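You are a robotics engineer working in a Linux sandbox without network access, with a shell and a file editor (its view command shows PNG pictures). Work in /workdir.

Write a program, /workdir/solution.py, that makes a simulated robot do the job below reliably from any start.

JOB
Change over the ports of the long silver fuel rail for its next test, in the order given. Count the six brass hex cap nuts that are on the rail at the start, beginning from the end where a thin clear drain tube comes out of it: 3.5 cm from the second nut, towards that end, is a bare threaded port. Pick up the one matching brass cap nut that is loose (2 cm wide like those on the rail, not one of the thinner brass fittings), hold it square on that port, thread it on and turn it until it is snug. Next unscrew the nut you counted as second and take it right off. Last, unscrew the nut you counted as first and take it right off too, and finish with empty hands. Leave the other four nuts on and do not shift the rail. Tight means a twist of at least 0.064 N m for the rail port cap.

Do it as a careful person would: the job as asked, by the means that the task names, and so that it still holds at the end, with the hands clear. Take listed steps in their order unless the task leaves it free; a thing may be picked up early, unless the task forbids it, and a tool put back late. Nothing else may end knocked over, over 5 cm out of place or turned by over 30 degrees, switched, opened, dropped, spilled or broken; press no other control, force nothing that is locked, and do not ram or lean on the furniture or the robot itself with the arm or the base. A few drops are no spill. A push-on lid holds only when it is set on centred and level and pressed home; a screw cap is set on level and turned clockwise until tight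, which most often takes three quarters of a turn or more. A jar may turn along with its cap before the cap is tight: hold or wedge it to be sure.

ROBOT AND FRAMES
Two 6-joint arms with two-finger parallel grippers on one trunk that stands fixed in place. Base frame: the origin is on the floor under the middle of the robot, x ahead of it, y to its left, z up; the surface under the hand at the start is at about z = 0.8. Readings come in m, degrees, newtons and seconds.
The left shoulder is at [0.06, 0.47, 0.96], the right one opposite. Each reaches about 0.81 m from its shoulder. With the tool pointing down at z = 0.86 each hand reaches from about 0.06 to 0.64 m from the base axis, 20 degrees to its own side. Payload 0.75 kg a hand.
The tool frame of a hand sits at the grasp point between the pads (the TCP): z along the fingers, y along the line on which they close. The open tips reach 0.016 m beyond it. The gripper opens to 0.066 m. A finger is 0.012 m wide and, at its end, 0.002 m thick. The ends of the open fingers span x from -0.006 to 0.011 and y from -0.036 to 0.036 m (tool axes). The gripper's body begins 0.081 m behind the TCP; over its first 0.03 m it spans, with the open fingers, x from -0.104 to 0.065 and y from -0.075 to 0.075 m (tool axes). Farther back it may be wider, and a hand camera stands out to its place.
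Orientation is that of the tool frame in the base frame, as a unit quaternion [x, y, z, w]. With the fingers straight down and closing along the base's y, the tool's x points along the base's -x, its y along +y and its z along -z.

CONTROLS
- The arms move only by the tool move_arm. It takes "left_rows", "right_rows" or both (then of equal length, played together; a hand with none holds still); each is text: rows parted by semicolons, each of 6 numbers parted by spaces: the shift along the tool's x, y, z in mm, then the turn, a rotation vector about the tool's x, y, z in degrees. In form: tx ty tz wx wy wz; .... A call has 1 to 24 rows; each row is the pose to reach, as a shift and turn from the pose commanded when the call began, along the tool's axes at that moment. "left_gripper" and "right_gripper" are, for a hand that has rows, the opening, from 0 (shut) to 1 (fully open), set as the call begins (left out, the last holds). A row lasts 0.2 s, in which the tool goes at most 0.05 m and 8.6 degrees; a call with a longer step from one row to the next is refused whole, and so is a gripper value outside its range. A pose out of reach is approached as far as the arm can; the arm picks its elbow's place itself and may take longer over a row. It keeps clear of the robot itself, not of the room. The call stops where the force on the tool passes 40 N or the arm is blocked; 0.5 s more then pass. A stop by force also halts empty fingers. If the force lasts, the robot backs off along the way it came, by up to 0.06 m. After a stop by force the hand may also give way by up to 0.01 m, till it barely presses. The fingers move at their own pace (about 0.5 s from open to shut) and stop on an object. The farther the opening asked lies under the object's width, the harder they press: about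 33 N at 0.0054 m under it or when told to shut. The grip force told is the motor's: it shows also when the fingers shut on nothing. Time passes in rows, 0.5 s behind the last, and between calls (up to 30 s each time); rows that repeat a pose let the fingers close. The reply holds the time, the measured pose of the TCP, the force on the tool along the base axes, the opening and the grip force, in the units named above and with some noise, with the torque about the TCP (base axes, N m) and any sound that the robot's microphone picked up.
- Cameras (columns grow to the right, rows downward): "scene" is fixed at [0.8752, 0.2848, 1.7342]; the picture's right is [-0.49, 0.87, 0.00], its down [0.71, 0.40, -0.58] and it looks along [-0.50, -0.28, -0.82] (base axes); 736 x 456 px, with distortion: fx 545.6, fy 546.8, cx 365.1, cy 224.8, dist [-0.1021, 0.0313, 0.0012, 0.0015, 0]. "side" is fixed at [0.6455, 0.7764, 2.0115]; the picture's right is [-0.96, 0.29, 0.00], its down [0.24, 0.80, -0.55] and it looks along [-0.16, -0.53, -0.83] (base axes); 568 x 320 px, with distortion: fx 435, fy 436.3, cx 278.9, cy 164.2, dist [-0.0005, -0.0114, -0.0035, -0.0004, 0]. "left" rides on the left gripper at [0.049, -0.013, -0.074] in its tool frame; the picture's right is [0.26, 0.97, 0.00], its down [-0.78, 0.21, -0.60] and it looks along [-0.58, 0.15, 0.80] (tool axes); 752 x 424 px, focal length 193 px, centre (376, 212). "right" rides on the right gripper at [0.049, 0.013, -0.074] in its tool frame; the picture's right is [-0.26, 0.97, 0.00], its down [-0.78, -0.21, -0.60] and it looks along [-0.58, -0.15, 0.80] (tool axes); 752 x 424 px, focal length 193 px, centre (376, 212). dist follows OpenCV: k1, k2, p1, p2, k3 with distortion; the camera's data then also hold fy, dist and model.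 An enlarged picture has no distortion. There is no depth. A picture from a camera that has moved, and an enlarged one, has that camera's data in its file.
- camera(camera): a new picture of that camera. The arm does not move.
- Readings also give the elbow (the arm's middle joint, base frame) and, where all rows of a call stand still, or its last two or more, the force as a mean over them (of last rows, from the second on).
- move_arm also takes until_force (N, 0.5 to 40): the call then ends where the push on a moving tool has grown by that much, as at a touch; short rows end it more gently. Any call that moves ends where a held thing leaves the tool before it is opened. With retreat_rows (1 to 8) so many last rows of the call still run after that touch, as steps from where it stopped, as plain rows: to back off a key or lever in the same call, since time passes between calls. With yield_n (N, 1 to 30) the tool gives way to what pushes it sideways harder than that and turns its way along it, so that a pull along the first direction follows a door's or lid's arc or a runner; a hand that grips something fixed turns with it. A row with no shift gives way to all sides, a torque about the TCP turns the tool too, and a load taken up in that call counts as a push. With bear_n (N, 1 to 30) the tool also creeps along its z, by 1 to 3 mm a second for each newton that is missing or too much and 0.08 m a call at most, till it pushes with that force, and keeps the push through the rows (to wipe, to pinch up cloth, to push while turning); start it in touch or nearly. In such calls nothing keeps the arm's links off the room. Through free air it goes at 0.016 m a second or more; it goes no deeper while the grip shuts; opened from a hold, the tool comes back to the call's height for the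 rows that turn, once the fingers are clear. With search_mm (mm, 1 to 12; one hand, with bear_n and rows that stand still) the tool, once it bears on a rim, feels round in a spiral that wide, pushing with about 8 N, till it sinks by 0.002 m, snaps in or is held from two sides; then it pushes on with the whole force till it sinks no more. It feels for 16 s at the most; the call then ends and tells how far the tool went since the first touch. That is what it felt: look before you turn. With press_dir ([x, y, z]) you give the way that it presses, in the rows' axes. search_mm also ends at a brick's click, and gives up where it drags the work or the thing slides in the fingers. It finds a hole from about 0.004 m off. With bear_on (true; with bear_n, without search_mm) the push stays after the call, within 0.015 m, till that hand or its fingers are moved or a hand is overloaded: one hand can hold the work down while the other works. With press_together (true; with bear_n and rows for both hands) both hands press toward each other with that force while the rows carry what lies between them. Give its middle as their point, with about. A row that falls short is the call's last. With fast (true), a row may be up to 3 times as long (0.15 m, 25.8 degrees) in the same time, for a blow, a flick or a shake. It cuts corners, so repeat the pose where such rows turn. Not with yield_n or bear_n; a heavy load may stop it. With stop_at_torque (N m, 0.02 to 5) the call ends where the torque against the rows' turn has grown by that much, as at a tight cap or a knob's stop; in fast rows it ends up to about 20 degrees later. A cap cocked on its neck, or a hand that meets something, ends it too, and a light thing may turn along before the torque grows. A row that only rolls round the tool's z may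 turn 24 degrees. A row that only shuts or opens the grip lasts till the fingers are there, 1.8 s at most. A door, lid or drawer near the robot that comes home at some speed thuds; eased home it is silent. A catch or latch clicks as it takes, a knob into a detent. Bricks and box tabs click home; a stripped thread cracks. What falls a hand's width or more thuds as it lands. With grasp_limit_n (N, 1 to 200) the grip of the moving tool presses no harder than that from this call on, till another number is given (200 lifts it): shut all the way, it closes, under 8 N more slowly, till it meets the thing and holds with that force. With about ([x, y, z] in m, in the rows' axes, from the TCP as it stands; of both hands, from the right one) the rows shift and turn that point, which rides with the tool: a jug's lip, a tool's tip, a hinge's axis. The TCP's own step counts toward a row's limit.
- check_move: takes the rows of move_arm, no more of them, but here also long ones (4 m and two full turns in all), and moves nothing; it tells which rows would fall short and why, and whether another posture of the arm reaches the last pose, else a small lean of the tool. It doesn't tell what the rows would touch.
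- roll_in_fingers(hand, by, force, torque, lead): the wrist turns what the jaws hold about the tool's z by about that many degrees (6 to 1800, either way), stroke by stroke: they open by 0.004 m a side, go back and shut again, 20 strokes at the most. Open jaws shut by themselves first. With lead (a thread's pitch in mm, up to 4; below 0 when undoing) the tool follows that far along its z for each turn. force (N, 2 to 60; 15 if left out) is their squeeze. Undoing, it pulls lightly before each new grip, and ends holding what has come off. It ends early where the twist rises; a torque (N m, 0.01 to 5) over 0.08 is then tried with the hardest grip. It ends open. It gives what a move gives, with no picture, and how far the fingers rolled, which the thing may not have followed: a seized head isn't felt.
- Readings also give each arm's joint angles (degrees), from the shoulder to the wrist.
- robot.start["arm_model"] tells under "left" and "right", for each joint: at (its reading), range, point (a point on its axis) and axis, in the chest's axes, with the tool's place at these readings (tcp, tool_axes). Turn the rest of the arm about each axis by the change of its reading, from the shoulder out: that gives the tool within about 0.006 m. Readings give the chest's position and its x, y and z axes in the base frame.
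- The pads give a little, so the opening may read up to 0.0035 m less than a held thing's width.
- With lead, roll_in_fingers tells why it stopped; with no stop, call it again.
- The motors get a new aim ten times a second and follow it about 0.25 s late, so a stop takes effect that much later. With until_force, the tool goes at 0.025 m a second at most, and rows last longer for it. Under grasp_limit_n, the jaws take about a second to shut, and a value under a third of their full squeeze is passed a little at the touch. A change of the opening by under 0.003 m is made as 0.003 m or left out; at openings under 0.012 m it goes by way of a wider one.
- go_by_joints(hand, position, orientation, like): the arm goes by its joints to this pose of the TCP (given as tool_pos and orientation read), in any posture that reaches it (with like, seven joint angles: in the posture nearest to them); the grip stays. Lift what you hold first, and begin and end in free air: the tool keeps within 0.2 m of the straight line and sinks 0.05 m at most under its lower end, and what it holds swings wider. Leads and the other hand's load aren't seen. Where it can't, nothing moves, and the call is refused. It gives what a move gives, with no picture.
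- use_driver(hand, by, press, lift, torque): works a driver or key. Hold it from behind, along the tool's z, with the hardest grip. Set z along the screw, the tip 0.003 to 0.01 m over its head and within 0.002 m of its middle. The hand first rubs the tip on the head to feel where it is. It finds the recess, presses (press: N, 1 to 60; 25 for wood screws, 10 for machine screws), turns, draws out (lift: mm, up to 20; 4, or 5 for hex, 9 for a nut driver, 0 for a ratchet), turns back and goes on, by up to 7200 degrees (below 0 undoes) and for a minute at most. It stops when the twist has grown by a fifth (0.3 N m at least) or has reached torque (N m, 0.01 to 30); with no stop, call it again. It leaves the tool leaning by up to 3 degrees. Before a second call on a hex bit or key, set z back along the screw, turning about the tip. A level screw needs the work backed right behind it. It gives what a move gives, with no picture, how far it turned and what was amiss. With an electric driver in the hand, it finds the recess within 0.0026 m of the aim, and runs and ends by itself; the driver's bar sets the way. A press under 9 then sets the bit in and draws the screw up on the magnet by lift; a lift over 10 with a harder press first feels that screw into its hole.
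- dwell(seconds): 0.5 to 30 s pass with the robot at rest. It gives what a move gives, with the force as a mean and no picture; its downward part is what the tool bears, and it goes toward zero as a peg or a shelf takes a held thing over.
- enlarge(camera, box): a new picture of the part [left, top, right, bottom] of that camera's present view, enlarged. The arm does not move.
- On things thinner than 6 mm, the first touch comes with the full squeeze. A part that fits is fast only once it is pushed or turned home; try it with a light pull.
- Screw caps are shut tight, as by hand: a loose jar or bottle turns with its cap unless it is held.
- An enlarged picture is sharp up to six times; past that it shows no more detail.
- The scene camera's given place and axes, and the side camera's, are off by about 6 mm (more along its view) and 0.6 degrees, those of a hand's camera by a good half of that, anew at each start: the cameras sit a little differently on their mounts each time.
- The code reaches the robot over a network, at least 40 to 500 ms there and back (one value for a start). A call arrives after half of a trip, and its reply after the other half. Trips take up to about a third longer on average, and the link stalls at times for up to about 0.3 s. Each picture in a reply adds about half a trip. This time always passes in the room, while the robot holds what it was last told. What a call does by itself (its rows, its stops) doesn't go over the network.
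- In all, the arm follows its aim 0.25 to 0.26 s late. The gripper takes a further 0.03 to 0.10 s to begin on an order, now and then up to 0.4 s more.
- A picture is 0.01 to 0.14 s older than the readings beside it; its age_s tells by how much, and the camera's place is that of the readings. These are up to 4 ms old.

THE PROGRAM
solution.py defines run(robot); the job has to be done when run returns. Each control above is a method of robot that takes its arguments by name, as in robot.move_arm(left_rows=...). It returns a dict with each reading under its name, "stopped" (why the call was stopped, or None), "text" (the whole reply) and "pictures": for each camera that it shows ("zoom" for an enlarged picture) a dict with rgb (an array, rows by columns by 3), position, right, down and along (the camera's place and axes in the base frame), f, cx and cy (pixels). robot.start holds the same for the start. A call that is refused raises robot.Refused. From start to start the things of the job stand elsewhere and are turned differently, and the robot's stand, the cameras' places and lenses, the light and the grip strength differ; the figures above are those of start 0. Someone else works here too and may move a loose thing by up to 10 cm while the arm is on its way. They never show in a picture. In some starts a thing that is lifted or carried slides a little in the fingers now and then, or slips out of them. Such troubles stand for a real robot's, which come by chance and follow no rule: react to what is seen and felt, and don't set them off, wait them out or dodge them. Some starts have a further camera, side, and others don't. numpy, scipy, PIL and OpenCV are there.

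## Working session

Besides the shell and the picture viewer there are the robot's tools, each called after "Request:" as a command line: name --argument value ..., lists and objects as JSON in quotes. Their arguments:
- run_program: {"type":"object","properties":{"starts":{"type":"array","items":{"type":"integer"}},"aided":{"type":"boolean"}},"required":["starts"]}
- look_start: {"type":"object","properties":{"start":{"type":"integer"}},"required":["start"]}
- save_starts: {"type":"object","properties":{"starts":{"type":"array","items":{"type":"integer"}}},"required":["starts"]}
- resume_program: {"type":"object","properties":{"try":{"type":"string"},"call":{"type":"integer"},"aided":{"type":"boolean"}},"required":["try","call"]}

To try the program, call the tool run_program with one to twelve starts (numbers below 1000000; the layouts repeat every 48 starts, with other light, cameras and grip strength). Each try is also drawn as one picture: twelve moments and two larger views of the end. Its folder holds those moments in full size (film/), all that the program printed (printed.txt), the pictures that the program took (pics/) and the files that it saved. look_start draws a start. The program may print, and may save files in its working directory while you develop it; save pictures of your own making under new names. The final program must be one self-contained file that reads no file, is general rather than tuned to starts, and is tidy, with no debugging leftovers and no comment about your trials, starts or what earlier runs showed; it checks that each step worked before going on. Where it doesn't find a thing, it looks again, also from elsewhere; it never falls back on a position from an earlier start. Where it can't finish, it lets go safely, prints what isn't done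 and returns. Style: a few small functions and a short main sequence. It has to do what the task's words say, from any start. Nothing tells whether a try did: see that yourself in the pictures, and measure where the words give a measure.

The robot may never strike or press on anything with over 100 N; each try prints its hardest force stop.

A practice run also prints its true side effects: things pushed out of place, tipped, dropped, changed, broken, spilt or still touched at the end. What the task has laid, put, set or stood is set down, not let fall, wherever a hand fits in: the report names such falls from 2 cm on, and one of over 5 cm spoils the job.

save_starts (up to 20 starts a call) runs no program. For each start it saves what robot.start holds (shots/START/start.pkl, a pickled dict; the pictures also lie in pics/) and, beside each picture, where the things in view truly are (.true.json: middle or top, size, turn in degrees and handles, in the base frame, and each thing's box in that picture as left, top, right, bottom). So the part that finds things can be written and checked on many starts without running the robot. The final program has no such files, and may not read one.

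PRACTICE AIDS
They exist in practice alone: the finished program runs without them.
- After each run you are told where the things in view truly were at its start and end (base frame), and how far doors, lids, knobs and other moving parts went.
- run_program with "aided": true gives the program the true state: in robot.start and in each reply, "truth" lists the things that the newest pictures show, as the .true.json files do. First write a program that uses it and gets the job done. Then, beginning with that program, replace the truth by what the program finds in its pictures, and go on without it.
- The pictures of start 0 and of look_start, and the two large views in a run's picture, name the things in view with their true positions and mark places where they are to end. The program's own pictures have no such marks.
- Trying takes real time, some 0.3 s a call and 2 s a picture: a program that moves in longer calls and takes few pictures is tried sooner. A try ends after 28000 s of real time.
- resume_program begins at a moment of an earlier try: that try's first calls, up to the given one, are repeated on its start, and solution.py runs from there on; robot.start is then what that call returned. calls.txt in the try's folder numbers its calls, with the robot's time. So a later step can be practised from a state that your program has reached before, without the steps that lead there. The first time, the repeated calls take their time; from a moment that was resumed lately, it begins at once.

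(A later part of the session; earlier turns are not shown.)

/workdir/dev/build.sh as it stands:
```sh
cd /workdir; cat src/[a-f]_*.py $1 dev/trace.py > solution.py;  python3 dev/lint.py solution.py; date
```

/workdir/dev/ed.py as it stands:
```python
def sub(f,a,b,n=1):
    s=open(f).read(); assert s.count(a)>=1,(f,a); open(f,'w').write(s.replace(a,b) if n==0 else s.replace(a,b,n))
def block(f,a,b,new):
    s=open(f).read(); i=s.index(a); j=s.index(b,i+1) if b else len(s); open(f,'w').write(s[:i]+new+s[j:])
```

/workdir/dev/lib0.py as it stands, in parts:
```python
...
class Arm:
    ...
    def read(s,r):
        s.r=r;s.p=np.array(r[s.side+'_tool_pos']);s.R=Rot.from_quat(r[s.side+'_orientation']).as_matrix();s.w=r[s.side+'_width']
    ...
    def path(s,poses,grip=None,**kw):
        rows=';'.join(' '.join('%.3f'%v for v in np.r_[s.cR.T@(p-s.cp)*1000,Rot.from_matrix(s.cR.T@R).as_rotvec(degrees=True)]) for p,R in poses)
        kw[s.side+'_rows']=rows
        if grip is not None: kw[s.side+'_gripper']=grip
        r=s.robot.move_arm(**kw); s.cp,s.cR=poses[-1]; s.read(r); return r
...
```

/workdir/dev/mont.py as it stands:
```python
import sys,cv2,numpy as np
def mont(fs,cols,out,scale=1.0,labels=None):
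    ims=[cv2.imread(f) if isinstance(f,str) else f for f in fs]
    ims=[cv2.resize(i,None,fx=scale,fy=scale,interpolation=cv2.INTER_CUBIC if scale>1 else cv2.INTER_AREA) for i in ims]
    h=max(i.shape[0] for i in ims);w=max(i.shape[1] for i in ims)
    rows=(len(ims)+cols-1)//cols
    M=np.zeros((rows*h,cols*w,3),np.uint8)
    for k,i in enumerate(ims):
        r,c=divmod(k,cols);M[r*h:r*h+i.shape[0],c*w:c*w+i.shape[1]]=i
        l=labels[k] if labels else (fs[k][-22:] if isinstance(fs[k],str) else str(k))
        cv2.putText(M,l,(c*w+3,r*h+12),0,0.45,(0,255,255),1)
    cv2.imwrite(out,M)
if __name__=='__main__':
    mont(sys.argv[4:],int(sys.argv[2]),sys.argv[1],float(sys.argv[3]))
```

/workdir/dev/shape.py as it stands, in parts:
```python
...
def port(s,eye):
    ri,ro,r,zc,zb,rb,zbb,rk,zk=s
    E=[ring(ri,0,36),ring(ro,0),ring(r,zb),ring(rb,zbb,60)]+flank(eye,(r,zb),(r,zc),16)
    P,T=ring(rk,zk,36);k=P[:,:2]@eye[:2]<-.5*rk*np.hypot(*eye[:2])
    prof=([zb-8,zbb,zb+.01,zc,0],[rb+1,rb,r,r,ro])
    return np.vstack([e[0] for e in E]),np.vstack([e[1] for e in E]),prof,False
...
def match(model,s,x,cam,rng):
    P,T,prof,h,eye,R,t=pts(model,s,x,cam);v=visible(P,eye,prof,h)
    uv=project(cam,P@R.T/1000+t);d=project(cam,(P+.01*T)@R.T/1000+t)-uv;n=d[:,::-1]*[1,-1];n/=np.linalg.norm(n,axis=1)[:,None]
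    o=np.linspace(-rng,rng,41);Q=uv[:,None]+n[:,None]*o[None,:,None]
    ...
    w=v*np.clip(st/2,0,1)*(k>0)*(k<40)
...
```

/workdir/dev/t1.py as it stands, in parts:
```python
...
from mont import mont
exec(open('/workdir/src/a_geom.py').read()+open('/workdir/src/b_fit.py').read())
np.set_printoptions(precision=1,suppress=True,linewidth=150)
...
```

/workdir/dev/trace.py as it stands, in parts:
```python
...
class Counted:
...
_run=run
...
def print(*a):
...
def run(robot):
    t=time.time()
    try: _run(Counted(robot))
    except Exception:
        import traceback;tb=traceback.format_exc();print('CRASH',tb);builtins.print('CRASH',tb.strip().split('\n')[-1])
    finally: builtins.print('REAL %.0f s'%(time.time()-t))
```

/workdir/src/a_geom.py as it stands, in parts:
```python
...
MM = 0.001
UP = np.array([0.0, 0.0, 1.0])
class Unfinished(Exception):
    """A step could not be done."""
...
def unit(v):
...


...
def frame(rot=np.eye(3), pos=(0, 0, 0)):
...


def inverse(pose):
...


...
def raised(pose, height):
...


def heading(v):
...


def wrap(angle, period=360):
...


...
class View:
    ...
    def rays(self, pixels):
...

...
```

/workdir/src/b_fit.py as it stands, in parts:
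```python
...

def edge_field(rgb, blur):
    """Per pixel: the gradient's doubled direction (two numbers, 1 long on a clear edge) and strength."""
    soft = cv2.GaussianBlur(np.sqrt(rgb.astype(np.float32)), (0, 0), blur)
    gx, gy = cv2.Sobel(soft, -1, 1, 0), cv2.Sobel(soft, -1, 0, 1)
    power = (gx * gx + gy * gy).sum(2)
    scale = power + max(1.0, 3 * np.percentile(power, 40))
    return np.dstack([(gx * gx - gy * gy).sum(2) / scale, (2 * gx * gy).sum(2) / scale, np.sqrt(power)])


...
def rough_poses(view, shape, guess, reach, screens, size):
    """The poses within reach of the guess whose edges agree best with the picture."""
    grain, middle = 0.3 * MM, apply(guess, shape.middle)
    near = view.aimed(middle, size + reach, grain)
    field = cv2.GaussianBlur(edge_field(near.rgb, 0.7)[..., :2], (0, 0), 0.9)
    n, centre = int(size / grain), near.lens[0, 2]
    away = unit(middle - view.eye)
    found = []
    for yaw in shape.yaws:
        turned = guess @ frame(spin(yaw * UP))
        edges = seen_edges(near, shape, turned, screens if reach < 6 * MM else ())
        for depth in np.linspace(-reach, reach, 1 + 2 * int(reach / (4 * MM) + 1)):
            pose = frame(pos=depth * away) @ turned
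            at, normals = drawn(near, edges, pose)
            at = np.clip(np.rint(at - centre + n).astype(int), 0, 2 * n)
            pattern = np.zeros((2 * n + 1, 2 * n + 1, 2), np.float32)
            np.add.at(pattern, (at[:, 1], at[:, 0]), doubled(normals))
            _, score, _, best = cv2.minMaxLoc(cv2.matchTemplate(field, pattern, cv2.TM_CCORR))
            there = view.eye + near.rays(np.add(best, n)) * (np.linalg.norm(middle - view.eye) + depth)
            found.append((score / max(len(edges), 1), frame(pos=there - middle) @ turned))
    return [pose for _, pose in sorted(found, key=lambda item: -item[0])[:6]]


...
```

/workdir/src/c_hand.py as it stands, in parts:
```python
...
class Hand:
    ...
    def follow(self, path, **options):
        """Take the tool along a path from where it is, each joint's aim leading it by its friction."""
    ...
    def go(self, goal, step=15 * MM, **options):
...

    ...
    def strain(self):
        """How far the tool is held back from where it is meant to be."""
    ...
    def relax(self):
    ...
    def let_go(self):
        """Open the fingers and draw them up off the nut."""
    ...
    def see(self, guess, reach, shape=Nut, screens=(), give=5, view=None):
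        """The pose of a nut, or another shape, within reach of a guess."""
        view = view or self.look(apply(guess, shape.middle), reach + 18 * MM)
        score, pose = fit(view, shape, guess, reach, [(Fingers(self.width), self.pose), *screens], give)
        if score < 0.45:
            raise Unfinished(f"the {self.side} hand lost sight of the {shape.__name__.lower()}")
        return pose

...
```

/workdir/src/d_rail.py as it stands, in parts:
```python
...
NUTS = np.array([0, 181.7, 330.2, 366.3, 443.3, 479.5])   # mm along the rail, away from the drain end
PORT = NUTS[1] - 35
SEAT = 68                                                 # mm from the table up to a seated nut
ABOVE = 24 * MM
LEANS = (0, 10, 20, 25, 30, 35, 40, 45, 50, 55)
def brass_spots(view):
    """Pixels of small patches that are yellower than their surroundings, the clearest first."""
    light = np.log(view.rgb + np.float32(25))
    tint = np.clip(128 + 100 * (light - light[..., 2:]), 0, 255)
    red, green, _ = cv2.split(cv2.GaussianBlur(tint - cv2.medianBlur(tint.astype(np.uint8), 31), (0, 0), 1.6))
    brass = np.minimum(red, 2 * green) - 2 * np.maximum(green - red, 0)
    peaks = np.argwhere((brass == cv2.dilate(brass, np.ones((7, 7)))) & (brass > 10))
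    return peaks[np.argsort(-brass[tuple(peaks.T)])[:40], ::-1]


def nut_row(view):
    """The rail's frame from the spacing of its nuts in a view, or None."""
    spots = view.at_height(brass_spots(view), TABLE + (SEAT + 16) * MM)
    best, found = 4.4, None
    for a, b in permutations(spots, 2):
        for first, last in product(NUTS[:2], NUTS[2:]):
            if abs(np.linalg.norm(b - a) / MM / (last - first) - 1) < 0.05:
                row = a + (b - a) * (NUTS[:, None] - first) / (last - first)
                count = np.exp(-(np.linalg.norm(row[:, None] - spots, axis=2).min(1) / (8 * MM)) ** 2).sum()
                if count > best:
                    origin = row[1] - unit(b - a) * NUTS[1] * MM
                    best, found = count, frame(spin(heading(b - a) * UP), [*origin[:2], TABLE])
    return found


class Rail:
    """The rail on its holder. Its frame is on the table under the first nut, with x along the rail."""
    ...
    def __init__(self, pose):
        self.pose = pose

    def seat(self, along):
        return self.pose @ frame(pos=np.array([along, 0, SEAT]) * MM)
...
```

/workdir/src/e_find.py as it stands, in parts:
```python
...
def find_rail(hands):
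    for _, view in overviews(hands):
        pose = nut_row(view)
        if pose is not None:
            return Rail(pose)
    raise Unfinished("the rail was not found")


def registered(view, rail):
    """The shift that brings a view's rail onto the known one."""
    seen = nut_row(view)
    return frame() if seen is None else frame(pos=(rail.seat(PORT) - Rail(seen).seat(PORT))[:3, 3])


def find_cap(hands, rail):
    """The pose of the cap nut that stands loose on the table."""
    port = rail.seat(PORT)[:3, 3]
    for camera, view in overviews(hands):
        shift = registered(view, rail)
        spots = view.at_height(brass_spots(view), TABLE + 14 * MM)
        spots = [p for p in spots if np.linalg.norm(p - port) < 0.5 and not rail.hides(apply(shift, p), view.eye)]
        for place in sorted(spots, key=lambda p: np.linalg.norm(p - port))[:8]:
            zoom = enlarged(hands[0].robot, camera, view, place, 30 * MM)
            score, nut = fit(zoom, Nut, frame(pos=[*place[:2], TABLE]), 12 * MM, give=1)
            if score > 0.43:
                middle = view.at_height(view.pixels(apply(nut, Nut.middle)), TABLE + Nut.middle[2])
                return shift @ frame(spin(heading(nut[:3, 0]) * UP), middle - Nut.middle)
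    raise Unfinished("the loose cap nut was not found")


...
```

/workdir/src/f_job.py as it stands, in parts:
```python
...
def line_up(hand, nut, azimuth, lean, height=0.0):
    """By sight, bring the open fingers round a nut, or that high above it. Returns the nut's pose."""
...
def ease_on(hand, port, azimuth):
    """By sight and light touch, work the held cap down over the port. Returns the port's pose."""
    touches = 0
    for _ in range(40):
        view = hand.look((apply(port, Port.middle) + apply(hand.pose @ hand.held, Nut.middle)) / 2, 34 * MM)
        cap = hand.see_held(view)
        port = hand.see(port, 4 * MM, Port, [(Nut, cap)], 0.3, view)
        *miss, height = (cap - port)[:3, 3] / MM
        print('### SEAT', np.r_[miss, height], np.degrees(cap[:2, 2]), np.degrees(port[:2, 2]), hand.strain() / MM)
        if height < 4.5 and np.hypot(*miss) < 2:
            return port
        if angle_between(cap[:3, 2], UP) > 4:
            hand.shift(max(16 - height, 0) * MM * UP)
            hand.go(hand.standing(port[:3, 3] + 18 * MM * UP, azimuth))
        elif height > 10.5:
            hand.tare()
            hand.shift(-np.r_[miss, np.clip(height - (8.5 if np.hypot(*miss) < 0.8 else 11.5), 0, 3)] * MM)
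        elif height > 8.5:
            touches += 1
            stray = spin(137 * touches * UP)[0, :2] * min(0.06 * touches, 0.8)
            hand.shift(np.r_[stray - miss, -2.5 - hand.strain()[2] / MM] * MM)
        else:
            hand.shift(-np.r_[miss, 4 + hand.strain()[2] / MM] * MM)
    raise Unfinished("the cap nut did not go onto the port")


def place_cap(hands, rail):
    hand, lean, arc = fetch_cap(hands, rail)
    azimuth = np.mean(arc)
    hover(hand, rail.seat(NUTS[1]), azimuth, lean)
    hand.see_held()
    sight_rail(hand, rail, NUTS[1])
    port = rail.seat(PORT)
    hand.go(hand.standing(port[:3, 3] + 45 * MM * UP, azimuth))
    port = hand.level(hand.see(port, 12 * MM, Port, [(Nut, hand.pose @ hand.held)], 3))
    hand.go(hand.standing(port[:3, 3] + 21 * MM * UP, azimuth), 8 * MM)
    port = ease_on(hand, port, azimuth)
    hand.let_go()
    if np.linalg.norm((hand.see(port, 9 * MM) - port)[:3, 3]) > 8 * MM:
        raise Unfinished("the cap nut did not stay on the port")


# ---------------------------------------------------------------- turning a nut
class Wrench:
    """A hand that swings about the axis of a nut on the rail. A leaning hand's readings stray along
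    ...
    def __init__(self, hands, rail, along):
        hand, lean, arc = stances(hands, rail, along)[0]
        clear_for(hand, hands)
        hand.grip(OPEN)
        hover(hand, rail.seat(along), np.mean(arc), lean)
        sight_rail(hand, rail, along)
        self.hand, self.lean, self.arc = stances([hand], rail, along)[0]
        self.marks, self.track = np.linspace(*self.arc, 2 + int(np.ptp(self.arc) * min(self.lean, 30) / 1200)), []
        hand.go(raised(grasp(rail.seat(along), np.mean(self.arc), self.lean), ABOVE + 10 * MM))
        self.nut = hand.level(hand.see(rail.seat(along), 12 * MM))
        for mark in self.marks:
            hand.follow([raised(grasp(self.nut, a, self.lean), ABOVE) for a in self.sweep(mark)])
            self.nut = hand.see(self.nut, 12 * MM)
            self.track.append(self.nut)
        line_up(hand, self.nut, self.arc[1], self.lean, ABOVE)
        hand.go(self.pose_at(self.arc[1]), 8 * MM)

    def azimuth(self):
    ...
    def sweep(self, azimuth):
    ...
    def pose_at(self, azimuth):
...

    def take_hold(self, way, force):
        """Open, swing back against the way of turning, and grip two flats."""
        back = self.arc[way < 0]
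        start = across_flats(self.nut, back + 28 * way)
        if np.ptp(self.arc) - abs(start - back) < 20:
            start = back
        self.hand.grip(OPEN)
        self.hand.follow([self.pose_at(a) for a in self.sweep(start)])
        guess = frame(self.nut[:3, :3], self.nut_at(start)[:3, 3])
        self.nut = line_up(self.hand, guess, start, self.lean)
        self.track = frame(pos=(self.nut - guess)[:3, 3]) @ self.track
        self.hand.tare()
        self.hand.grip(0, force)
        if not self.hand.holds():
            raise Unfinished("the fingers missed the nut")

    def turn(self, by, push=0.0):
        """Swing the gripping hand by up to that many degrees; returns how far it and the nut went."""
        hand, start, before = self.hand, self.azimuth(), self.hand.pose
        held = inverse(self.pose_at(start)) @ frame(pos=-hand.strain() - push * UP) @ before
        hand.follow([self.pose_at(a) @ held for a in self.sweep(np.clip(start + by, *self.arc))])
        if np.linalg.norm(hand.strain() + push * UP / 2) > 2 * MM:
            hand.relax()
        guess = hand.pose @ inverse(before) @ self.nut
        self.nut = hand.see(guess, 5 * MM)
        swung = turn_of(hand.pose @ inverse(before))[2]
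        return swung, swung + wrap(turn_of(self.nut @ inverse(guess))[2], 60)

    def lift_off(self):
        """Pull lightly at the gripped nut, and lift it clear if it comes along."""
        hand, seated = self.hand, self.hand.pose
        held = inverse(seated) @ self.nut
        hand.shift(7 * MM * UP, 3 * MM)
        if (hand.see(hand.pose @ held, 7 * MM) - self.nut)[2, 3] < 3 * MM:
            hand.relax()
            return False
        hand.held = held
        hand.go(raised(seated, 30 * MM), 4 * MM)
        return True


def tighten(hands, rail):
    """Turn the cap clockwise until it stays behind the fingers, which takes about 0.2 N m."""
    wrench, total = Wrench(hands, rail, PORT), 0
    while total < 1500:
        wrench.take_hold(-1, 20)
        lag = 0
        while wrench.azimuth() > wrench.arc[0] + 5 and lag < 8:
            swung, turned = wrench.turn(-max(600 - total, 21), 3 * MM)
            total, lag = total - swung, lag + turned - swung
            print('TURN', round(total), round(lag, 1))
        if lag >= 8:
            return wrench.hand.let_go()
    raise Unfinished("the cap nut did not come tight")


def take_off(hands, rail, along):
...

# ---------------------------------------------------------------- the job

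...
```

Request:
run_program --starts '[28,19,0,6]' --aided true

```text
start 28: the program ran to its end; ended at 663 s after 493 calls; force stops 0; side effects: none; picture: runs/017_start28/film.png
truly, at the start (base frame, m): fuel rail assembly middle [0.498, -0.061, 0.844], turned 0.0 degrees; rail port cap middle [0.35, -0.1, 0.811], turned -90.0 degrees; holder drain tube middle [0.521, -0.094, 0.845]; rail port cap middle [0.579, 0.151, 0.879], turned 0.0 degrees; rail port cap middle [0.581, -0.179, 0.879], turned 0.0 degrees; rail port cap middle [0.581, -0.215, 0.879], turned 0.0 degrees; rail port cap middle [0.58, -0.03, 0.879], turned 0.0 degrees; rail port cap middle [0.582, -0.292, 0.879], turned 0.0 degrees; rail port cap middle [0.582, -0.328, 0.879], turned 0.0 degrees
truly, at the end (base frame, m): fuel rail assembly middle [0.498, -0.061, 0.844], turned 0.0 degrees; rail port cap middle [0.582, -0.328, 0.879], turned 0.0 degrees; rail port cap middle [0.582, -0.292, 0.879], turned 0.0 degrees; rail port cap middle [0.446, 0.241, 0.811], turned -31.0 degrees; socket latch button middle [0.65, -0.615, 0.883], slid to -0.0 (shut 0.0, open 0.004); rail port cap middle [0.581, -0.215, 0.879], turned 0.0 degrees; rail port cap middle [0.581, -0.179, 0.879], turned 0.0 degrees; clip jaw lever middle [0.685, 0.44, 0.804], turned to -0.0 degrees (shut 0.0, open 26.0); crocodile clip middle [0.685, 0.427, 0.804], turned -90.0 degrees; clip jaw lever middle [0.72, 0.446, 0.804], turned to -0.0 degrees (shut 0.0, open 26.0); rail port cap middle [0.406, 0.099, 0.811], turned -2.0 degrees; crocodile clip middle [0.726, 0.437, 0.804], turned -90.0 degrees; two-clip lead middle [0.704, 0.327, 0.802]
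truly, parts that move: clip jaw lever turns from 0 (shut) to 26 (open) degrees: -0 at the start, -0 to -0 on the way, -0 at the end; clip jaw lever turns from 0 (shut) to 26 (open) degrees: -0 at the start, -0 to -0 on the way, -0 at the end; socket latch button slides from 0 (shut) to 4 (open) mm: -0 at the start, -0 to -0 on the way, -0 at the end; test key slides from 0 (shut) to 2 (open) mm: -0 at the start, -0 to -0 on the way, -0 at the end; clip jaw lever turns from 0 (shut) to 26 (open) degrees: -0 at the start, -0 to -0 on the way, -0 at the end
REAL 700 s

start 19: the program ran to its end; ended at 685 s after 480 calls; force stops 0; side effects: none; picture: runs/017_start19/film.png
truly, at the start (base frame, m): fuel rail assembly middle [0.523, -0.013, 0.844], turned -4.0 degrees; rail port cap middle [0.35, -0.1, 0.811], turned -90.0 degrees; rail port cap middle [0.618, 0.193, 0.879], turned -4.0 degrees; rail port cap middle [0.607, 0.012, 0.879], turned -4.0 degrees; holder drain tube middle [0.543, -0.047, 0.845]; rail port cap middle [0.598, -0.136, 0.879], turned -4.0 degrees; rail port cap middle [0.596, -0.172, 0.879], turned -4.0 degrees; rail port cap middle [0.591, -0.249, 0.879], turned -4.0 degrees; two-clip lead housing middle [0.701, 0.216, 0.808], turned -179.0 degrees; rail port cap middle [0.589, -0.285, 0.879], turned -4.0 degrees; two-clip lead middle [0.705, 0.327, 0.802]; two-clip lead middle [0.711, 0.325, 0.803]; A15 lead housing middle [0.738, 0.222, 0.808], turned -180.0 degrees
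truly, at the end (base frame, m): fuel rail assembly middle [0.522, -0.013, 0.844], turned -4.0 degrees; rail port cap middle [0.589, -0.285, 0.879], turned -4.0 degrees; rail port cap middle [0.591, -0.249, 0.879], turned -4.0 degrees; socket latch button middle [0.65, -0.615, 0.883], slid to -0.0 (shut 0.0, open 0.004); rail port cap middle [0.459, -0.187, 0.811], turned 101.0 degrees; clip jaw lever middle [0.685, 0.44, 0.804], turned to -0.0 degrees (shut 0.0, open 26.0); crocodile clip middle [0.685, 0.427, 0.804], turned -90.0 degrees; rail port cap middle [0.482, 0.149, 0.811], turned -37.0 degrees; rail port cap middle [0.596, -0.172, 0.879], turned -4.0 degrees; clip jaw lever middle [0.72, 0.446, 0.804], turned to -0.0 degrees (shut 0.0, open 26.0); crocodile clip middle [0.726, 0.437, 0.804], turned -90.0 degrees; rail port cap middle [0.598, -0.136, 0.879], turned -4.0 degrees; test key middle [0.658, -0.739, 0.863], slid to -0.0 (shut 0.0, open 0.002); two-clip lead middle [0.705, 0.327, 0.802]
truly, parts that move: clip jaw lever turns from 0 (shut) to 26 (open) degrees: -0 at the start, -0 to -0 on the way, -0 at the end; clip jaw lever turns from 0 (shut) to 26 (open) degrees: -0 at the start, -0 to -0 on the way, -0 at the end; socket latch button slides from 0 (shut) to 4 (open) mm: -0 at the start, -0 to -0 on the way, -0 at the end; test key slides from 0 (shut) to 2 (open) mm: -0 at the start, -0 to -0 on the way, -0 at the end; clip jaw lever turns from 0 (shut) to 26 (open) degrees: -0 at the start, -0 to -0 on the way, -0 at the end
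REAL 705 s

start 0: the program ran to its end; ended at 506 s after 434 calls; force stops 0; side effects: none; picture: runs/017_start0/film.png
truly, at the start (base frame, m): fuel rail assembly middle [0.505, 0.061, 0.844], turned 2.0 degrees; rail port cap middle [0.35, -0.05, 0.811], turned -90.0 degrees; rail port cap middle [0.579, 0.276, 0.879], turned 2.0 degrees; rail port cap middle [0.586, 0.094, 0.879], turned 2.0 degrees; holder drain tube middle [0.529, 0.029, 0.845]; rail port cap middle [0.594, -0.09, 0.879], turned 2.0 degrees; rail port cap middle [0.592, -0.054, 0.879], turned 2.0 degrees; rail port cap middle [0.597, -0.167, 0.879], turned 2.0 degrees; rail port cap middle [0.598, -0.203, 0.879], turned 2.0 degrees
truly, at the end (base frame, m): fuel rail assembly middle [0.505, 0.061, 0.844], turned 2.0 degrees; rail port cap middle [0.477, 0.413, 0.811], turned 174.0 degrees; rail port cap middle [0.448, 0.221, 0.811], turned 37.0 degrees; socket latch button middle [0.65, -0.565, 0.883], slid to -0.0 (shut 0.0, open 0.004); rail port cap middle [0.598, -0.203, 0.879], turned 2.0 degrees; crocodile clip middle [0.685, 0.477, 0.804], turned -90.0 degrees; test key middle [0.658, -0.689, 0.863], slid to -0.0 (shut 0.0, open 0.002); rail port cap middle [0.597, -0.167, 0.879], turned 2.0 degrees; two-clip lead middle [0.705, 0.377, 0.802]; two-clip lead middle [0.711, 0.375, 0.803]; rail port cap middle [0.585, 0.128, 0.879], turned -89.0 degrees; crocodile clip middle [0.726, 0.487, 0.804], turned -90.0 degrees
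truly, parts that move: clip jaw lever turns from 0 (shut) to 26 (open) degrees: -0 at the start, -0 to -0 on the way, -0 at the end; clip jaw lever turns from 0 (shut) to 26 (open) degrees: -0 at the start, -0 to -0 on the way, -0 at the end; socket latch button slides from 0 (shut) to 4 (open) mm: -0 at the start, -0 to -0 on the way, -0 at the end; test key slides from 0 (shut) to 2 (open) mm: -0 at the start, -0 to -0 on the way, -0 at the end
REAL 572 s

start 6: the program ran to its end; ended at 758 s after 507 calls; force stops 0; side effects: none; picture: runs/017_start6/film.png
truly, at the start (base frame, m): fuel rail assembly middle [0.584, 0.054, 0.844], turned 178.0 degrees; rail port cap middle [0.4, -0.05, 0.811], turned -90.0 degrees; rail port cap middle [0.496, -0.156, 0.879], turned 178.0 degrees; rail drain tube middle [0.327, -0.257, 0.805]; rail port cap middle [0.501, 0.026, 0.879], turned 178.0 degrees; rail port cap middle [0.505, 0.174, 0.879], turned 178.0 degrees; rail port cap middle [0.506, 0.211, 0.879], turned 178.0 degrees; rail port cap middle [0.508, 0.288, 0.879], turned 178.0 degrees; rail port cap middle [0.509, 0.324, 0.879], turned 178.0 degrees; holder drain tube middle [0.562, 0.087, 0.845]
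truly, at the end (base frame, m): fuel rail assembly middle [0.584, 0.054, 0.844], turned 178.0 degrees; rail port cap middle [0.509, 0.324, 0.879], turned 178.0 degrees; rail port cap middle [0.508, 0.288, 0.879], turned 178.0 degrees; rail drain tube middle [0.327, -0.257, 0.805]; rail port cap middle [0.506, 0.211, 0.879], turned 178.0 degrees; rail port cap middle [0.505, 0.174, 0.879], turned 178.0 degrees; rail port cap middle [0.575, -0.259, 0.811], turned -160.0 degrees; socket latch button middle [0.7, -0.565, 0.883], slid to -0.0 (shut 0.0, open 0.004)
truly, parts that move: socket latch button slides from 0 (shut) to 4 (open) mm: -0 at the start, -0 to -0 on the way, -0 at the end
87 place_cap: the right hand lost sight of the port
REAL 770 s
```

```bash
cd /workdir; cat > dev/summ.py <<'EOF'
import sys,re,glob,numpy as np
for d in sorted(sum((glob.glob(f'/workdir/runs/{a}*') for a in sys.argv[1:]),[])):
    L=open(d+'/log.txt').read().split('\n');print('==',d.split('/')[-1]);segs=[['init',[]]]
    for l in L:
        m=re.match(r'>> (pick_up|ease_on|tighten|take_off|set_down|stand_up)',l)
        if m: segs.append([m[1],[]])
        segs[-1][1].append(l)
    for n,ls in segs[1:]:
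        T='\n'.join(ls);vec=lambda k:np.array([[float(x) for x in re.split(r'[ ,]+',v.strip())] for v in re.findall(k+r' \[([^\]]*)\]',T)]).reshape(-1,3)
        F=np.linalg.norm(vec(' F'),axis=1);t=[int(x) for x in re.findall(r' t(\d+) ',T)] or [0]
        g=[l for l in ls if re.search(r' w (1[3-9]|2[01])\.',l)];S=np.array([[float(x) for x in re.search(r'strain \[([^\]]*)\]',l)[1].split()] for l in g]).reshape(-1,3);S=np.linalg.norm(S,axis=1);S=S[S<25]
        q=[float(x) for x in re.findall(r'fit \w+ ([\d.]+)',T)];good=[x for x in q if x>=.45] or [0];bad=[x for x in q if x<.45] or [0]
        st=re.findall(r"STANCE \[\('(\w)\w+', (\d+), array\(\[([^\]]*)\]",T);st=st and '%s%s:%d'%(st[-1][0],st[-1][1],np.ptp([float(x) for x in st[-1][2].split(',')])) or ''
        x=''
        if n=='ease_on': x='iters %d'%T.count('### SEAT')
        if n in('tighten','take_off'):
            x='%s strokes %d %s'%(st,T.count('take_hold'),(re.findall(r'TURN .*',T) or [''])[-1])
            if g: x+=' Tz %s w %s'%(re.search(r'Tz (\S+)',g[-1])[1],re.search(r' w (\S+)',g[-1])[1])
        c=re.findall(r'^ *(\d+) ',T,re.M) or ['']
        print('  %-8s @%s %3ds F%.0f strain%.1f q>%.2f q<%.2f'%(n,c[0],t[-1]-t[0],F.max(initial=0),S.max(initial=0),min(good),max(bad)),x,'STOP'*T.count('stopped in'),*[l for l in ls if re.match(r'\w+: |Not done|CRASH',l)],*set(re.findall(r"\['[^\]]*(?:sound|heard|left the)[^\]]*\]",T)))
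EOF
python3 dev/summ.py 017; grep -B3 -A12 'lost sight' runs/017_start6/log.txt | cut -c1-170 | head -8;  grep '### SEAT' runs/017_start6/log.txt | cut -c1-100; python3 dev/mont.py dev/m.png 3 0.7 runs/017_start6/ov008[357].jpg
```

```text
== 017_start0
  pick_up  @11  26s F28 strain2.8 q>0.69 q<0.32  
  ease_on  @40  10s F9 strain1.4 q>0.73 q<0.00 iters 7 
  tighten  @56 140s F30 strain3.3 q>0.73 q<0.00 l30:78 strokes 13 TURN 763 26.5 Tz 0.28 w 18.6 
  take_off @174 147s F36 strain6.8 q>0.61 q<0.00 l50:36 strokes 15 TURN 765 Tz -0.28 w 16.1 
  set_down @319  15s F31 strain6.2 q>0.66 q<0.00  
  take_off @333 129s F31 strain6.6 q>0.64 q<0.00 l10:132 strokes 8 TURN 940 Tz -0.04 w 16.3 
  set_down @418  20s F21 strain6.7 q>0.65 q<0.00  
== 017_start19
  pick_up  @11  34s F31 strain2.2 q>0.62 q<0.21  
  ease_on  @38  16s F35 strain3.3 q>0.63 q<0.00 iters 7 
  tighten  @54 203s F35 strain5.1 q>0.58 q<0.00 l55:66 strokes 13 TURN 758 11.8 Tz 0.42 w 17.2 
  take_off @194 185s F35 strain5.2 q>0.63 q<0.00 r55:42 strokes 14 TURN 793 Tz -0.19 w 16.0 
  set_down @334  22s F27 strain7.3 q>0.69 q<0.00  
  take_off @351 174s F33 strain6.1 q>0.70 q<0.00 l30:84 strokes 12 TURN 762 Tz -0.09 w 16.4 
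  set_down @463  25s F21 strain6.9 q>0.77 q<0.00  
== 017_start28
  pick_up  @11  33s F28 strain3.5 q>0.65 q<0.22  
  ease_on  @38  24s F32 strain3.7 q>0.61 q<0.00 iters 12 
  tighten  @64 181s F34 strain5.3 q>0.65 q<0.00 l50:54 strokes 14 TURN 703 19.8 Tz -0.16 w 18.6 
  take_off @200 199s F36 strain6.4 q>0.62 q<0.00 r50:66 strokes 14 TURN 915 Tz -0.21 w 16.2 
  set_down @349  19s F26 strain8.2 q>0.70 q<0.00  
  take_off @363 161s F31 strain4.1 q>0.72 q<0.00 l20:72 strokes 12 TURN 718 Tz -0.09 w 16.3 
  set_down @477  23s F26 strain6.6 q>0.76 q<0.00  
== 017_start6
  pick_up  @10  33s F29 strain2.9 q>0.77 q<0.30  
  ease_on  @35  57s F29 strain3.7 q>0.71 q<0.38 iters 26  place_cap: the right hand lost sight of the port
  set_down @89  26s F30 strain8.2 q>0.62 q<0.00  
  pick_up  @109  32s F32 strain3.6 q>0.72 q<0.29  
  ease_on  @134  14s F22 strain1.3 q>0.75 q<0.00 iters 6 
  tighten  @148 185s F34 strain4.4 q>0.73 q<0.00 r35:75 strokes 13 TURN 744 17.0 Tz 0.33 w 18.2 
  take_off @270 182s F34 strain2.7 q>0.77 q<0.00 l30:84 strokes 13 TURN 752 Tz -0.15 w 16.2 
  set_down @391  21s F21 strain8.9 q>0.76 q<0.00  
  take_off @407 146s F34 strain5.2 q>0.59 q<0.00 r0:132 strokes 7 TURN 820 Tz -0.01 w 16.2 
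  set_down @490  26s F27 strain6.5 q>0.64 q<0.00  
  86 r t104 [498.3 -12.4 896.2] az 46 strain [ 0.  -0.4 -2.5] F [-19.0, -19.0, 2.9] Tz -0.02 w 16.0 32.9  
  87   fit Nut 0.71 [501.4  -9.2 873.8] tilt [-0.3 -0.5] yaw 16.1 d [ 0.3  0.1 -0.3] tool [ 7.9  0.  21.5] ax [-30.9  -0. ]
  87   fit Port 0.38 [502.5  -8.2 859. ] tilt [-0.  0.] yaw 28.4 d [ 0.9  2.1 -5.1] tool [14.4 -0.1 34.8] ax [-31.5   0. ]
place_cap: the right hand lost sight of the port
>> set_down []
  89 r t108 [496.7 -13.8 989.2] az 46 strain [1.3 0.7 8.1] F [-1.6, -0.6, -9.6] Tz -0.03 w 15.8 32.7  
  90 r t110 [ 604.3 -148.1  980.9] az 31 strain [-106.3  135.    16.4] F [9.1, 5.4, 7.4] Tz -0.05 w 15.8 33.1  
  91 r t112 [ 629.2 -135.6  853.2] az 31 strain [ 0.5  1.1 -0.7] F [-20.3, -11.6, 2.1] Tz -0.03 w 15.8 33.3  
### SEAT [ 0.3  0.1 21. ] [ 0.2 -0.8] [0.1 0.1] [-0.7  0.2 -2.6]
### SEAT [-0.1  1.1 18. ] [ 0.  -0.7] [0.1 0.1] [-0.1 -0.9  0.7]
### SEAT [-0.1  0.1 14.6] [-0.2 -0.7] [0.1 0.2] [ 0.7 -0.5  0.3]
### SEAT [ 0.5 -0.8 12.7] [ 0. -1.] [0.1 0.2] [-0.9  1.1 -1.2]
### SEAT [-1.3 -0.1 10.1] [ 0.3 -0.5] [0.  0.2] [ 1.1 -0.   1.5]
### SEAT [-0.9  0.3  9.8] [ 0.2 -0.6] [0.  0.2] [ 2.2 -0.3 -2.2]
### SEAT [-0.3  0.8  9.9] [ 0.2 -0.7] [0.  0.1] [ 2.6 -1.1 -2.2]
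### SEAT [ 2.9 -0.2  9.8] [-0. -1.] [0.2 0.1] [ 0.1 -0.9 -2.8]
### SEAT [ 1.1 -1.3  9.9] [-0.4 -1. ] [0.1 0.2] [-1.6  0.1 -2.1]
### SEAT [-1.1  0.6  9.8] [-0.4 -0.9] [0.1 0.2] [-0.  -0.1 -2.8]
### SEAT [-1.4  0.5  9.9] [-0.4 -0.7] [0.  0.2] [ 1.2 -1.2 -2.5]
### SEAT [-0.6  0.3  9.8] [ 0.  -0.9] [0.  0.2] [ 1.4 -1.1 -2.4]
### SEAT [-0.2  0.5  9.9] [-0.  -0.9] [0.  0.2] [ 2.  -1.7 -2.6]
### SEAT [ 0.4 -0.2 10. ] [-0.1 -1.2] [0.  0.1] [ 0.8 -2.  -2.2]
### SEAT [ 0.9 -1.1 10.2] [-0.1 -1. ] [-0.   0.1] [ 0.7 -0.1 -2.7]
### SEAT [-0.6 -0.1 10.1] [-0.1 -0.8] [-0.   0.2] [ 1.3 -0.7 -2.5]
### SEAT [-0.7  0.3 10. ] [-0.2 -0.7] [-0.1  0.1] [ 1.3 -0.7 -2.5]
### SEAT [-0.4  0.7 10. ] [-0.  -0.9] [-0.1  0.1] [ 2.3 -1.  -2.5]
### SEAT [ 1.3 -0.4 10.2] [ 0.2 -0.7] [-0.1  0.1] [ 1.  -1.5 -2.4]
### SEAT [ 0.4  0.3 10.7] [ 0.1 -0.9] [-0.   0.1] [ 0.1 -0.9 -3.1]
### SEAT [ 0.4  0.5 10. ] [-0.4 -0.9] [-0.1  0.1] [ 0.  -0.3 -1.5]
### SEAT [ 0.3  0.2 10. ] [-0.1 -1. ] [-0.   0.1] [ 0.5 -1.1 -2.6]
### SEAT [ 0.5 -0.3 10.1] [-0.1 -1. ] [-0.   0.1] [-0.8 -1.  -2.7]
### SEAT [ 0.2 -0.4  9.9] [-0.3 -0.8] [-0.   0.1] [-0.6  0.2 -2.4]
### SEAT [ 0.1 -0.3 10. ] [-0.6 -1. ] [-0.   0.1] [-0.7 -0.4 -2.4]
### SEAT [-0.6  0.1 10. ] [-0.6 -0.8] [-0.   0.1] [-1.2  0.4 -2.5]
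### SEAT [-0.   0.2 20.7] [-0.3 -0.9] [0.  0.1] [-0.1 -0.5 -2.5]
### SEAT [ 0.9 -0.2 16.8] [-0.1 -0.9] [0.  0.1] [-0.9  0.2  0.9]
### SEAT [-0.5  0.4 14.1] [-0.1 -0.7] [0.1 0.2] [ 0.4 -0.2 -0.4]
### SEAT [-0.2 -0.1 10.3] [-0.1 -0.9] [0.  0.2] [ 0.3 -0.4  0.5]
### SEAT [ 0. -0.  8.] [-0.  -0.6] [-0.   0.2] [ 0.1 -0.1  0.3]
### SEAT [0.1 0.1 4. ] [ 0.3 -0.8] [-0.   0.2] [ 0.2  0.1 -0.6]
```

View /workdir/dev/m.png

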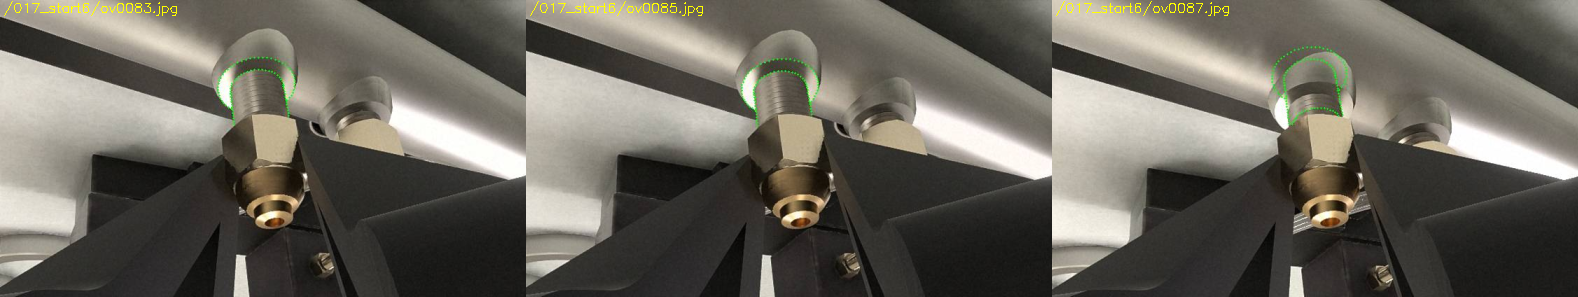

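```bash
cd /workdir; grep -A4 -E '^TURN (7[0-9][0-9]|8[0-9][0-9]|9[0-9][0-9])$' runs/017_start28/log.txt | cut -c1-150; grep -B2 -A4 -E '^TURN (8[0-9][0-9])$' runs/017_start0/log.txt | cut -c1-150;  grep -B14 -A2 -E '^TURN 703' runs/017_start28/log.txt | cut -c1-150
```

```text
TURN 700
>> Wrench.take_hold [1.0, 28.0]
 316 r t412 [571.8 -31.9 886.2] az 74 strain [-0.   0.2 -0. ] F [16.2, 9.5, -5.0] Tz 0.21 w 25.1 0.0  
 317 r t414 [573.5 -27.8 895. ] az 14 strain [ 0.6 -0.4  0.5] F [-13.8, -17.7, 1.8] Tz 0.12 w 25.1 0.0  
>> line_up [13.411, 50.0]
--
TURN 762
 322 r t421 [571.7 -32.4 885.5] az 74 strain [1.5 0.8 6.2] F [5.6, 5.2, -12.5] Tz 0.08 w 16.2 24.3  
 323   fit Nut 0.68 [573.8 -25.5 862.7] tilt [-0.2  0.3] yaw -17.0 d [ 0.1  0.  -0. ] tool [12.4 -0.1 20.4] ax [-49.    0.3]
 324 r t423 [571.5 -32.5 885.6] az 74 strain [ 0.2  0.1 -0.1] F [29.6, 20.3, -6.6] Tz 0.19 w 16.2 24.0  
>> Wrench.take_hold [1.0, 28.0]
--
TURN 833
 336 r t439 [570.4 -31.7 890.1] az 73 strain [0.5 0.3 6. ] F [11.3, 10.3, -11.8] Tz -0.25 w 16.2 25.9  
 337   fit Nut 0.68 [572.8 -25.2 865.7] tilt [-1.1 -0.2] yaw -17.6 d [ 0.1  0.1 -0. ] tool [14.2 -0.1 21. ] ax [-49.3   0.2]
 338 r t441 [570.4 -32.1 892.2] az 74 strain [-0.   0.4 -2.1] F [11.2, 7.7, 3.5] Tz 0.17 w 16.2 25.7  
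>> Wrench.take_hold [1.0, 28.0]
--
TURN 915
 345 r t451 [572.4 -32.7 890.9] az 73 strain [-0.5 -1.3  2.1] F [-1.0, 2.1, -9.4] Tz -0.19 w 16.2 25.5  
 346   fit Nut 0.63 [574.  -26.  866.5] tilt [1.6 0.3] yaw -15.6 d [-0.   0.1 -0. ] tool [13.7  0.3 21.3] ax [-49.2  -1.3]
 347 r t454 [570.5 -32.8 918.3] az 74 strain [ 1.  -1.   1.1] F [-0.2, -1.1, -9.1] Tz -0.21 w 16.2 24.5  
>> set_down []
--
TURN 718
 473 l t636 [576.  140.2 902.6] az 3 strain [0.1 0.9 2.2] F [-2.2, 2.3, -9.2] Tz -0.1 w 16.3 24.0  
 474   fit Nut 0.78 [577.2 140.3 879.3] tilt [ 0.1 -0.1] yaw -25.9 d [ 0.  -0.  -0.1] tool [ 6.9  0.1 22.3] ax [-20.1  -0.4]
 475 l t639 [577.4 142.4 925.9] az 3 strain [-0.9 -0.7  3.9] F [-2.3, 0.4, -9.6] Tz -0.09 w 16.3 23.8  
>> set_down []
 401 l t465 [580.3 274.4 894.1] az 45 strain [ 1.7  0.5 -0.3] F [-20.9, 9.2, -0.6] Tz -0.06 w 16.3 24.4  
 402   fit Nut 0.71 [579.3 273.  872.9] tilt [-0.2  0.9] yaw 14.6 d [-0.3 -0.   0. ] tool [ 5.5  0.1 20.6] ax [-10.8  -0.1]
TURN 820
 403 l t466 [579.7 274.2 897. ] az 45 strain [2.3 0.7 3.9] F [1.6, -0.4, -10.5] Tz -0.07 w 16.3 25.0  
 404   fit Nut 0.68 [578.6 273.  875.7] tilt [0.1 0.5] yaw 15.0 d [ 0.   0.  -0.1] tool [ 5.4  0.1 20.6] ax [-10.8  -0.2]
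 405 l t468 [579.6 274.4 898.1] az 45 strain [ 0.1 -0.2 -1.1] F [27.8, -12.8, 0.5] Tz 0.07 w 16.3 25.0  
>> Wrench.take_hold [1.0, 28.0]
 187 l t238 [568.9   6.2 884.8] az -70 strain [ 0.3 -0.7 -0.5] F [14.7, -13.4, -4.4] Tz 0.46 w 16.5 19.1  
 188   fit Nut 0.69 [572.1  -2.1 862.6] tilt [ 0.7 -1.6] yaw 23.1 d [ 1.1 -2.4 -0.4] tool [10.7  0.2 21.3] ax [-50.2  -0.3]
TURN 682 -0.1
>> Wrench.take_hold [-1.0, 20.0]
 189 l t240 [567.2   7.2 883.6] az -71 strain [ 2.  -1.7  0.7] F [23.5, -17.4, -6.2] Tz 0.24 w 25.3 0.0  
 190 l t242 [558.  -14.8 897.4] az -16 strain [ 3.4 -0.4 -0.1] F [-14.3, 20.6, 1.4] Tz -0.13 w 25.3 0.1  
>> line_up [-16.279, 50.0]
 191   fit Nut 0.68 [566.5 -16.2 872.8] tilt [-0.3  1.3] yaw 19.2 d [-0.2 -0.1 -0.9] tool [13.3  1.6 22.4] ax [-49.4  -0.1]
 192 l t244 [560.3 -12.9 895.2] az -16 strain [ 2.2 -1.1  0.3] F [-8.1, 9.2, 2.6] Tz -0.18 w 25.3 0.0  
 193   fit Nut 0.66 [567.2 -15.8 874.2] tilt [-0.9  1.2] yaw 19.7 d [0.7 0.4 1.4] tool [11.4 -0.4 19.2] ax [-49.   -0.4]
 194 l t247 [559.5 -13.  893.5] az -16 strain [0.8 0.1 1.7] F [-11.6, 12.9, 2.7] Tz -0.1 w 16.6 18.7  
 195 l t249 [563.   -9.  892.9] az -37 strain [-0.2  3.4 -4. ] F [17.1, -23.3, -5.7] Tz 0.26 w 18.6 22.0  
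 196 l t250 [563.   -9.  892.7] az -37 strain [0.  0.  0.2] F [-15.3, 17.4, 0.5] Tz -0.16 w 18.6 21.6  
 197   fit Nut 0.65 [566.9 -12.4 872. ] tilt [0.1 0.9] yaw 18.2 d [-2.4  1.9 -1.4] tool [12.5  0.  17.2] ax [-49.6  -0.2]
TURN 703 19.8
 198 l t252 [562.3  -8.9 892.5] az -37 strain [ 0.7 -0.1  0.4] F [-13.2, 17.3, 3.2] Tz -0.12 w 24.6 0.0  
 199 l t254 [562.3  -9.3 925.6] az -37 strain [0.7 0.3 2.3] F [0.0, 1.0, -9.6] Tz -0.14 w 24.6 0.0  
```

```bash
cd /workdir; python3 - <<'EOF'
import sys;sys.path.insert(0,'dev')
from ed import *
f='src/b_fit.py'
sub(f,'''            _, score, _, best = cv2.minMaxLoc(cv2.matchTemplate(field, pattern, cv2.TM_CCORR))
            there = view.eye + near.rays(np.add(best, n)) * (np.linalg.norm(middle - view.eye) + depth)
            found.append((score / max(len(edges), 1), frame(pos=there - middle) @ turned))
    return [pose for _, pose in sorted(found, key=lambda item: -item[0])[:6]]
''','''            agreement = cv2.matchTemplate(field, pattern, cv2.TM_CCORR) / max(len(edges), 1)
            for x, y in peaks(agreement)[:3]:
                there = view.eye + near.rays([x + n, y + n]) * (np.linalg.norm(middle - view.eye) + depth)
                found.append((agreement[y, x], frame(pos=there - middle) @ turned))
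    return [pose for _, pose in sorted(found, key=lambda item: -item[0])[:12 if shape is Port else 6]]
''')
sub(f,'''def edge_field(''','''def peaks(image, floor=-1):
    """Pixels of the local maxima above a floor, the highest first."""
    found = np.argwhere((image == cv2.dilate(image, np.ones((7, 7)))) & (image > floor))
    return found[np.argsort(-image[tuple(found.T)]), ::-1]


def edge_field(''')
f='src/d_rail.py'
sub(f,'''    brass = np.minimum(red, 2 * green) - 2 * np.maximum(green - red, 0)
    peaks = np.argwhere((brass == cv2.dilate(brass, np.ones((7, 7)))) & (brass > 10))
    return peaks[np.argsort(-brass[tuple(peaks.T)])[:40], ::-1]
''','''    return peaks(np.minimum(red, 2 * green) - 2 * np.maximum(green - red, 0), 10)[:40]
''')
sub(f,'def nut_row(view):','def nut_row(view, nuts):')
sub(f,'best, found = 4.4, None','best, found = 0.73 * len(nuts), None')
sub(f,'product(NUTS[:2], NUTS[2:])','product(nuts[:-4], nuts[-4:])')
sub(f,'(NUTS[:, None] - first)','(np.array(nuts)[:, None] - first)')
sub(f,'origin = row[1] - unit(b - a) * NUTS[1] * MM','origin = row[-5] - unit(b - a) * nuts[-5] * MM')
sub(f,'''        self.pose = pose

''','''        self.pose, self.nuts = pose, list(NUTS)
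        self.turned = dict.fromkeys([PORT, *NUTS], 0.0)   # degrees anticlockwise, so far

''')
f='src/e_find.py'
sub(f,'pose = nut_row(view)','pose = nut_row(view, NUTS)')
block(f,'    seen = nut_row(view)','def find_cap','''    seen = nut_row(view, rail.nuts)
    shift = np.zeros(3) if seen is None else (rail.seat(PORT) - Rail(seen).seat(PORT))[:3, 3]
    return frame(pos=shift * (np.linalg.norm(shift) < 60 * MM))


''')
sub('src/c_hand.py',"        if score < 0.45:","        if score < 0.45 or np.linalg.norm((pose - guess)[:3, 3]) > 2.5 * reach:")
f='src/f_job.py'
sub(f,"for _ in range(40):\n        view","for _ in range(60):\n        view")
sub(f,"-2.5 - hand.strain()[2]","-2 - hand.strain()[2]")
sub(f,'''        raise Unfinished("the cap nut did not stay on the port")
''','''        raise Unfinished("the cap nut did not stay on the port")
    rail.nuts.insert(1, PORT)
''')
sub(f,'''        self.marks, self.track =''','''        self.rail, self.along = rail, along
        self.marks, self.track =''')
sub(f,'''        self.nut = line_up(self.hand, guess, start, self.lean)
''','''        self.count(line_up(self.hand, guess, start, self.lean), 0)
''')
sub(f,'''    def take_hold(''','''    def count(self, nut, expected):
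        """Note a new sight of the nut; returns how far it has turned, given about how far to expect."""
        turned = expected + wrap(heading(nut[:3, 0]) - heading(self.nut[:3, 0]) - expected, 60)
        self.nut = nut
        self.rail.turned[self.along] += turned
        return turned

    def take_hold(''')
block(f,'    def turn(self','# ---------------------------------------------------------------- the job','''    def turn(self, by, push=0.0):
        """Swing the gripping hand by up to that many degrees; returns how far the nut stayed behind."""
        hand, start, before = self.hand, self.azimuth(), self.hand.pose
        held = inverse(self.pose_at(start)) @ frame(pos=-hand.strain() - push * UP) @ before
        hand.follow([self.pose_at(a) @ held for a in self.sweep(np.clip(start + by, *self.arc))])
        if np.linalg.norm(hand.strain() + push * UP / 2) > 2 * MM:
            hand.relax()
        swung = self.azimuth() - start
        return np.sign(by) * (swung - self.count(hand.see(hand.pose @ inverse(before) @ self.nut, 5 * MM), swung))

    def lift_off(self):
        """Pull lightly at the gripped nut, and lift it clear if it comes along. Returns whether it is off."""
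        hand, seated = self.hand, self.hand.pose
        for least in (1.5 * MM, 6 * MM):
            hand.shift(6.5 * MM * UP, 3 * MM)
            if (hand.pose - seated)[2, 3] < least:
                hand.shift((seated - hand.pose)[2, 3] * UP - hand.strain())
                return False
        hand.held = inverse(seated) @ self.nut
        hand.go(raised(seated, 35 * MM), 5 * MM)
        with suppress(Unfinished):
            hand.see(self.nut, 6 * MM)
            hand.held = None
            return False
        return True


def tighten(hands, rail):
    """Turn the cap clockwise until it stays behind and pries the fingers apart, at about 0.2 N m."""
    wrench = Wrench(hands, rail, PORT)
    for _ in range(50):
        wrench.take_hold(-1, 20)
        lag, width = 0, wrench.hand.width
        for _ in range(7):
            lag += wrench.turn(-max(rail.turned[PORT] + THREAD - 100, 21), 3 * MM)
            print('TURN', round(rail.turned[PORT]), round(lag, 1), round((wrench.hand.width - width) / MM, 1))
            if lag > 8 and wrench.hand.width > width + 0.6 * MM:
                return wrench.hand.let_go()
            width = min(width, wrench.hand.width)
            if wrench.azimuth() < wrench.arc[0] + 5:
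                break
    raise Unfinished("the cap nut did not come tight")


def take_off(hands, rail, along):
    """Turn a nut anticlockwise until it can be lifted off its port."""
    wrench = Wrench(hands, rail, along)
    for _ in range(50):
        wrench.take_hold(1, 28)
        lag = wrench.turn(180)
        print('TURN', round(rail.turned[along]), round(lag, 1))
        if rail.turned[along] > THREAD and wrench.lift_off():
            return rail.nuts.remove(along)
    raise Unfinished("the nut did not come off")


''')
sub('src/d_rail.py',"ABOVE = 24","THREAD = 710                                              # degrees from seated to free, about\nABOVE = 24")
sub('dev/trace.py',"    try: _run(Counted(robot))","    try: _run(Counted(robot));robot.camera(camera='scene')")
EOF
sh dev/build.sh
```

```text
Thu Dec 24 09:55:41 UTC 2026
```

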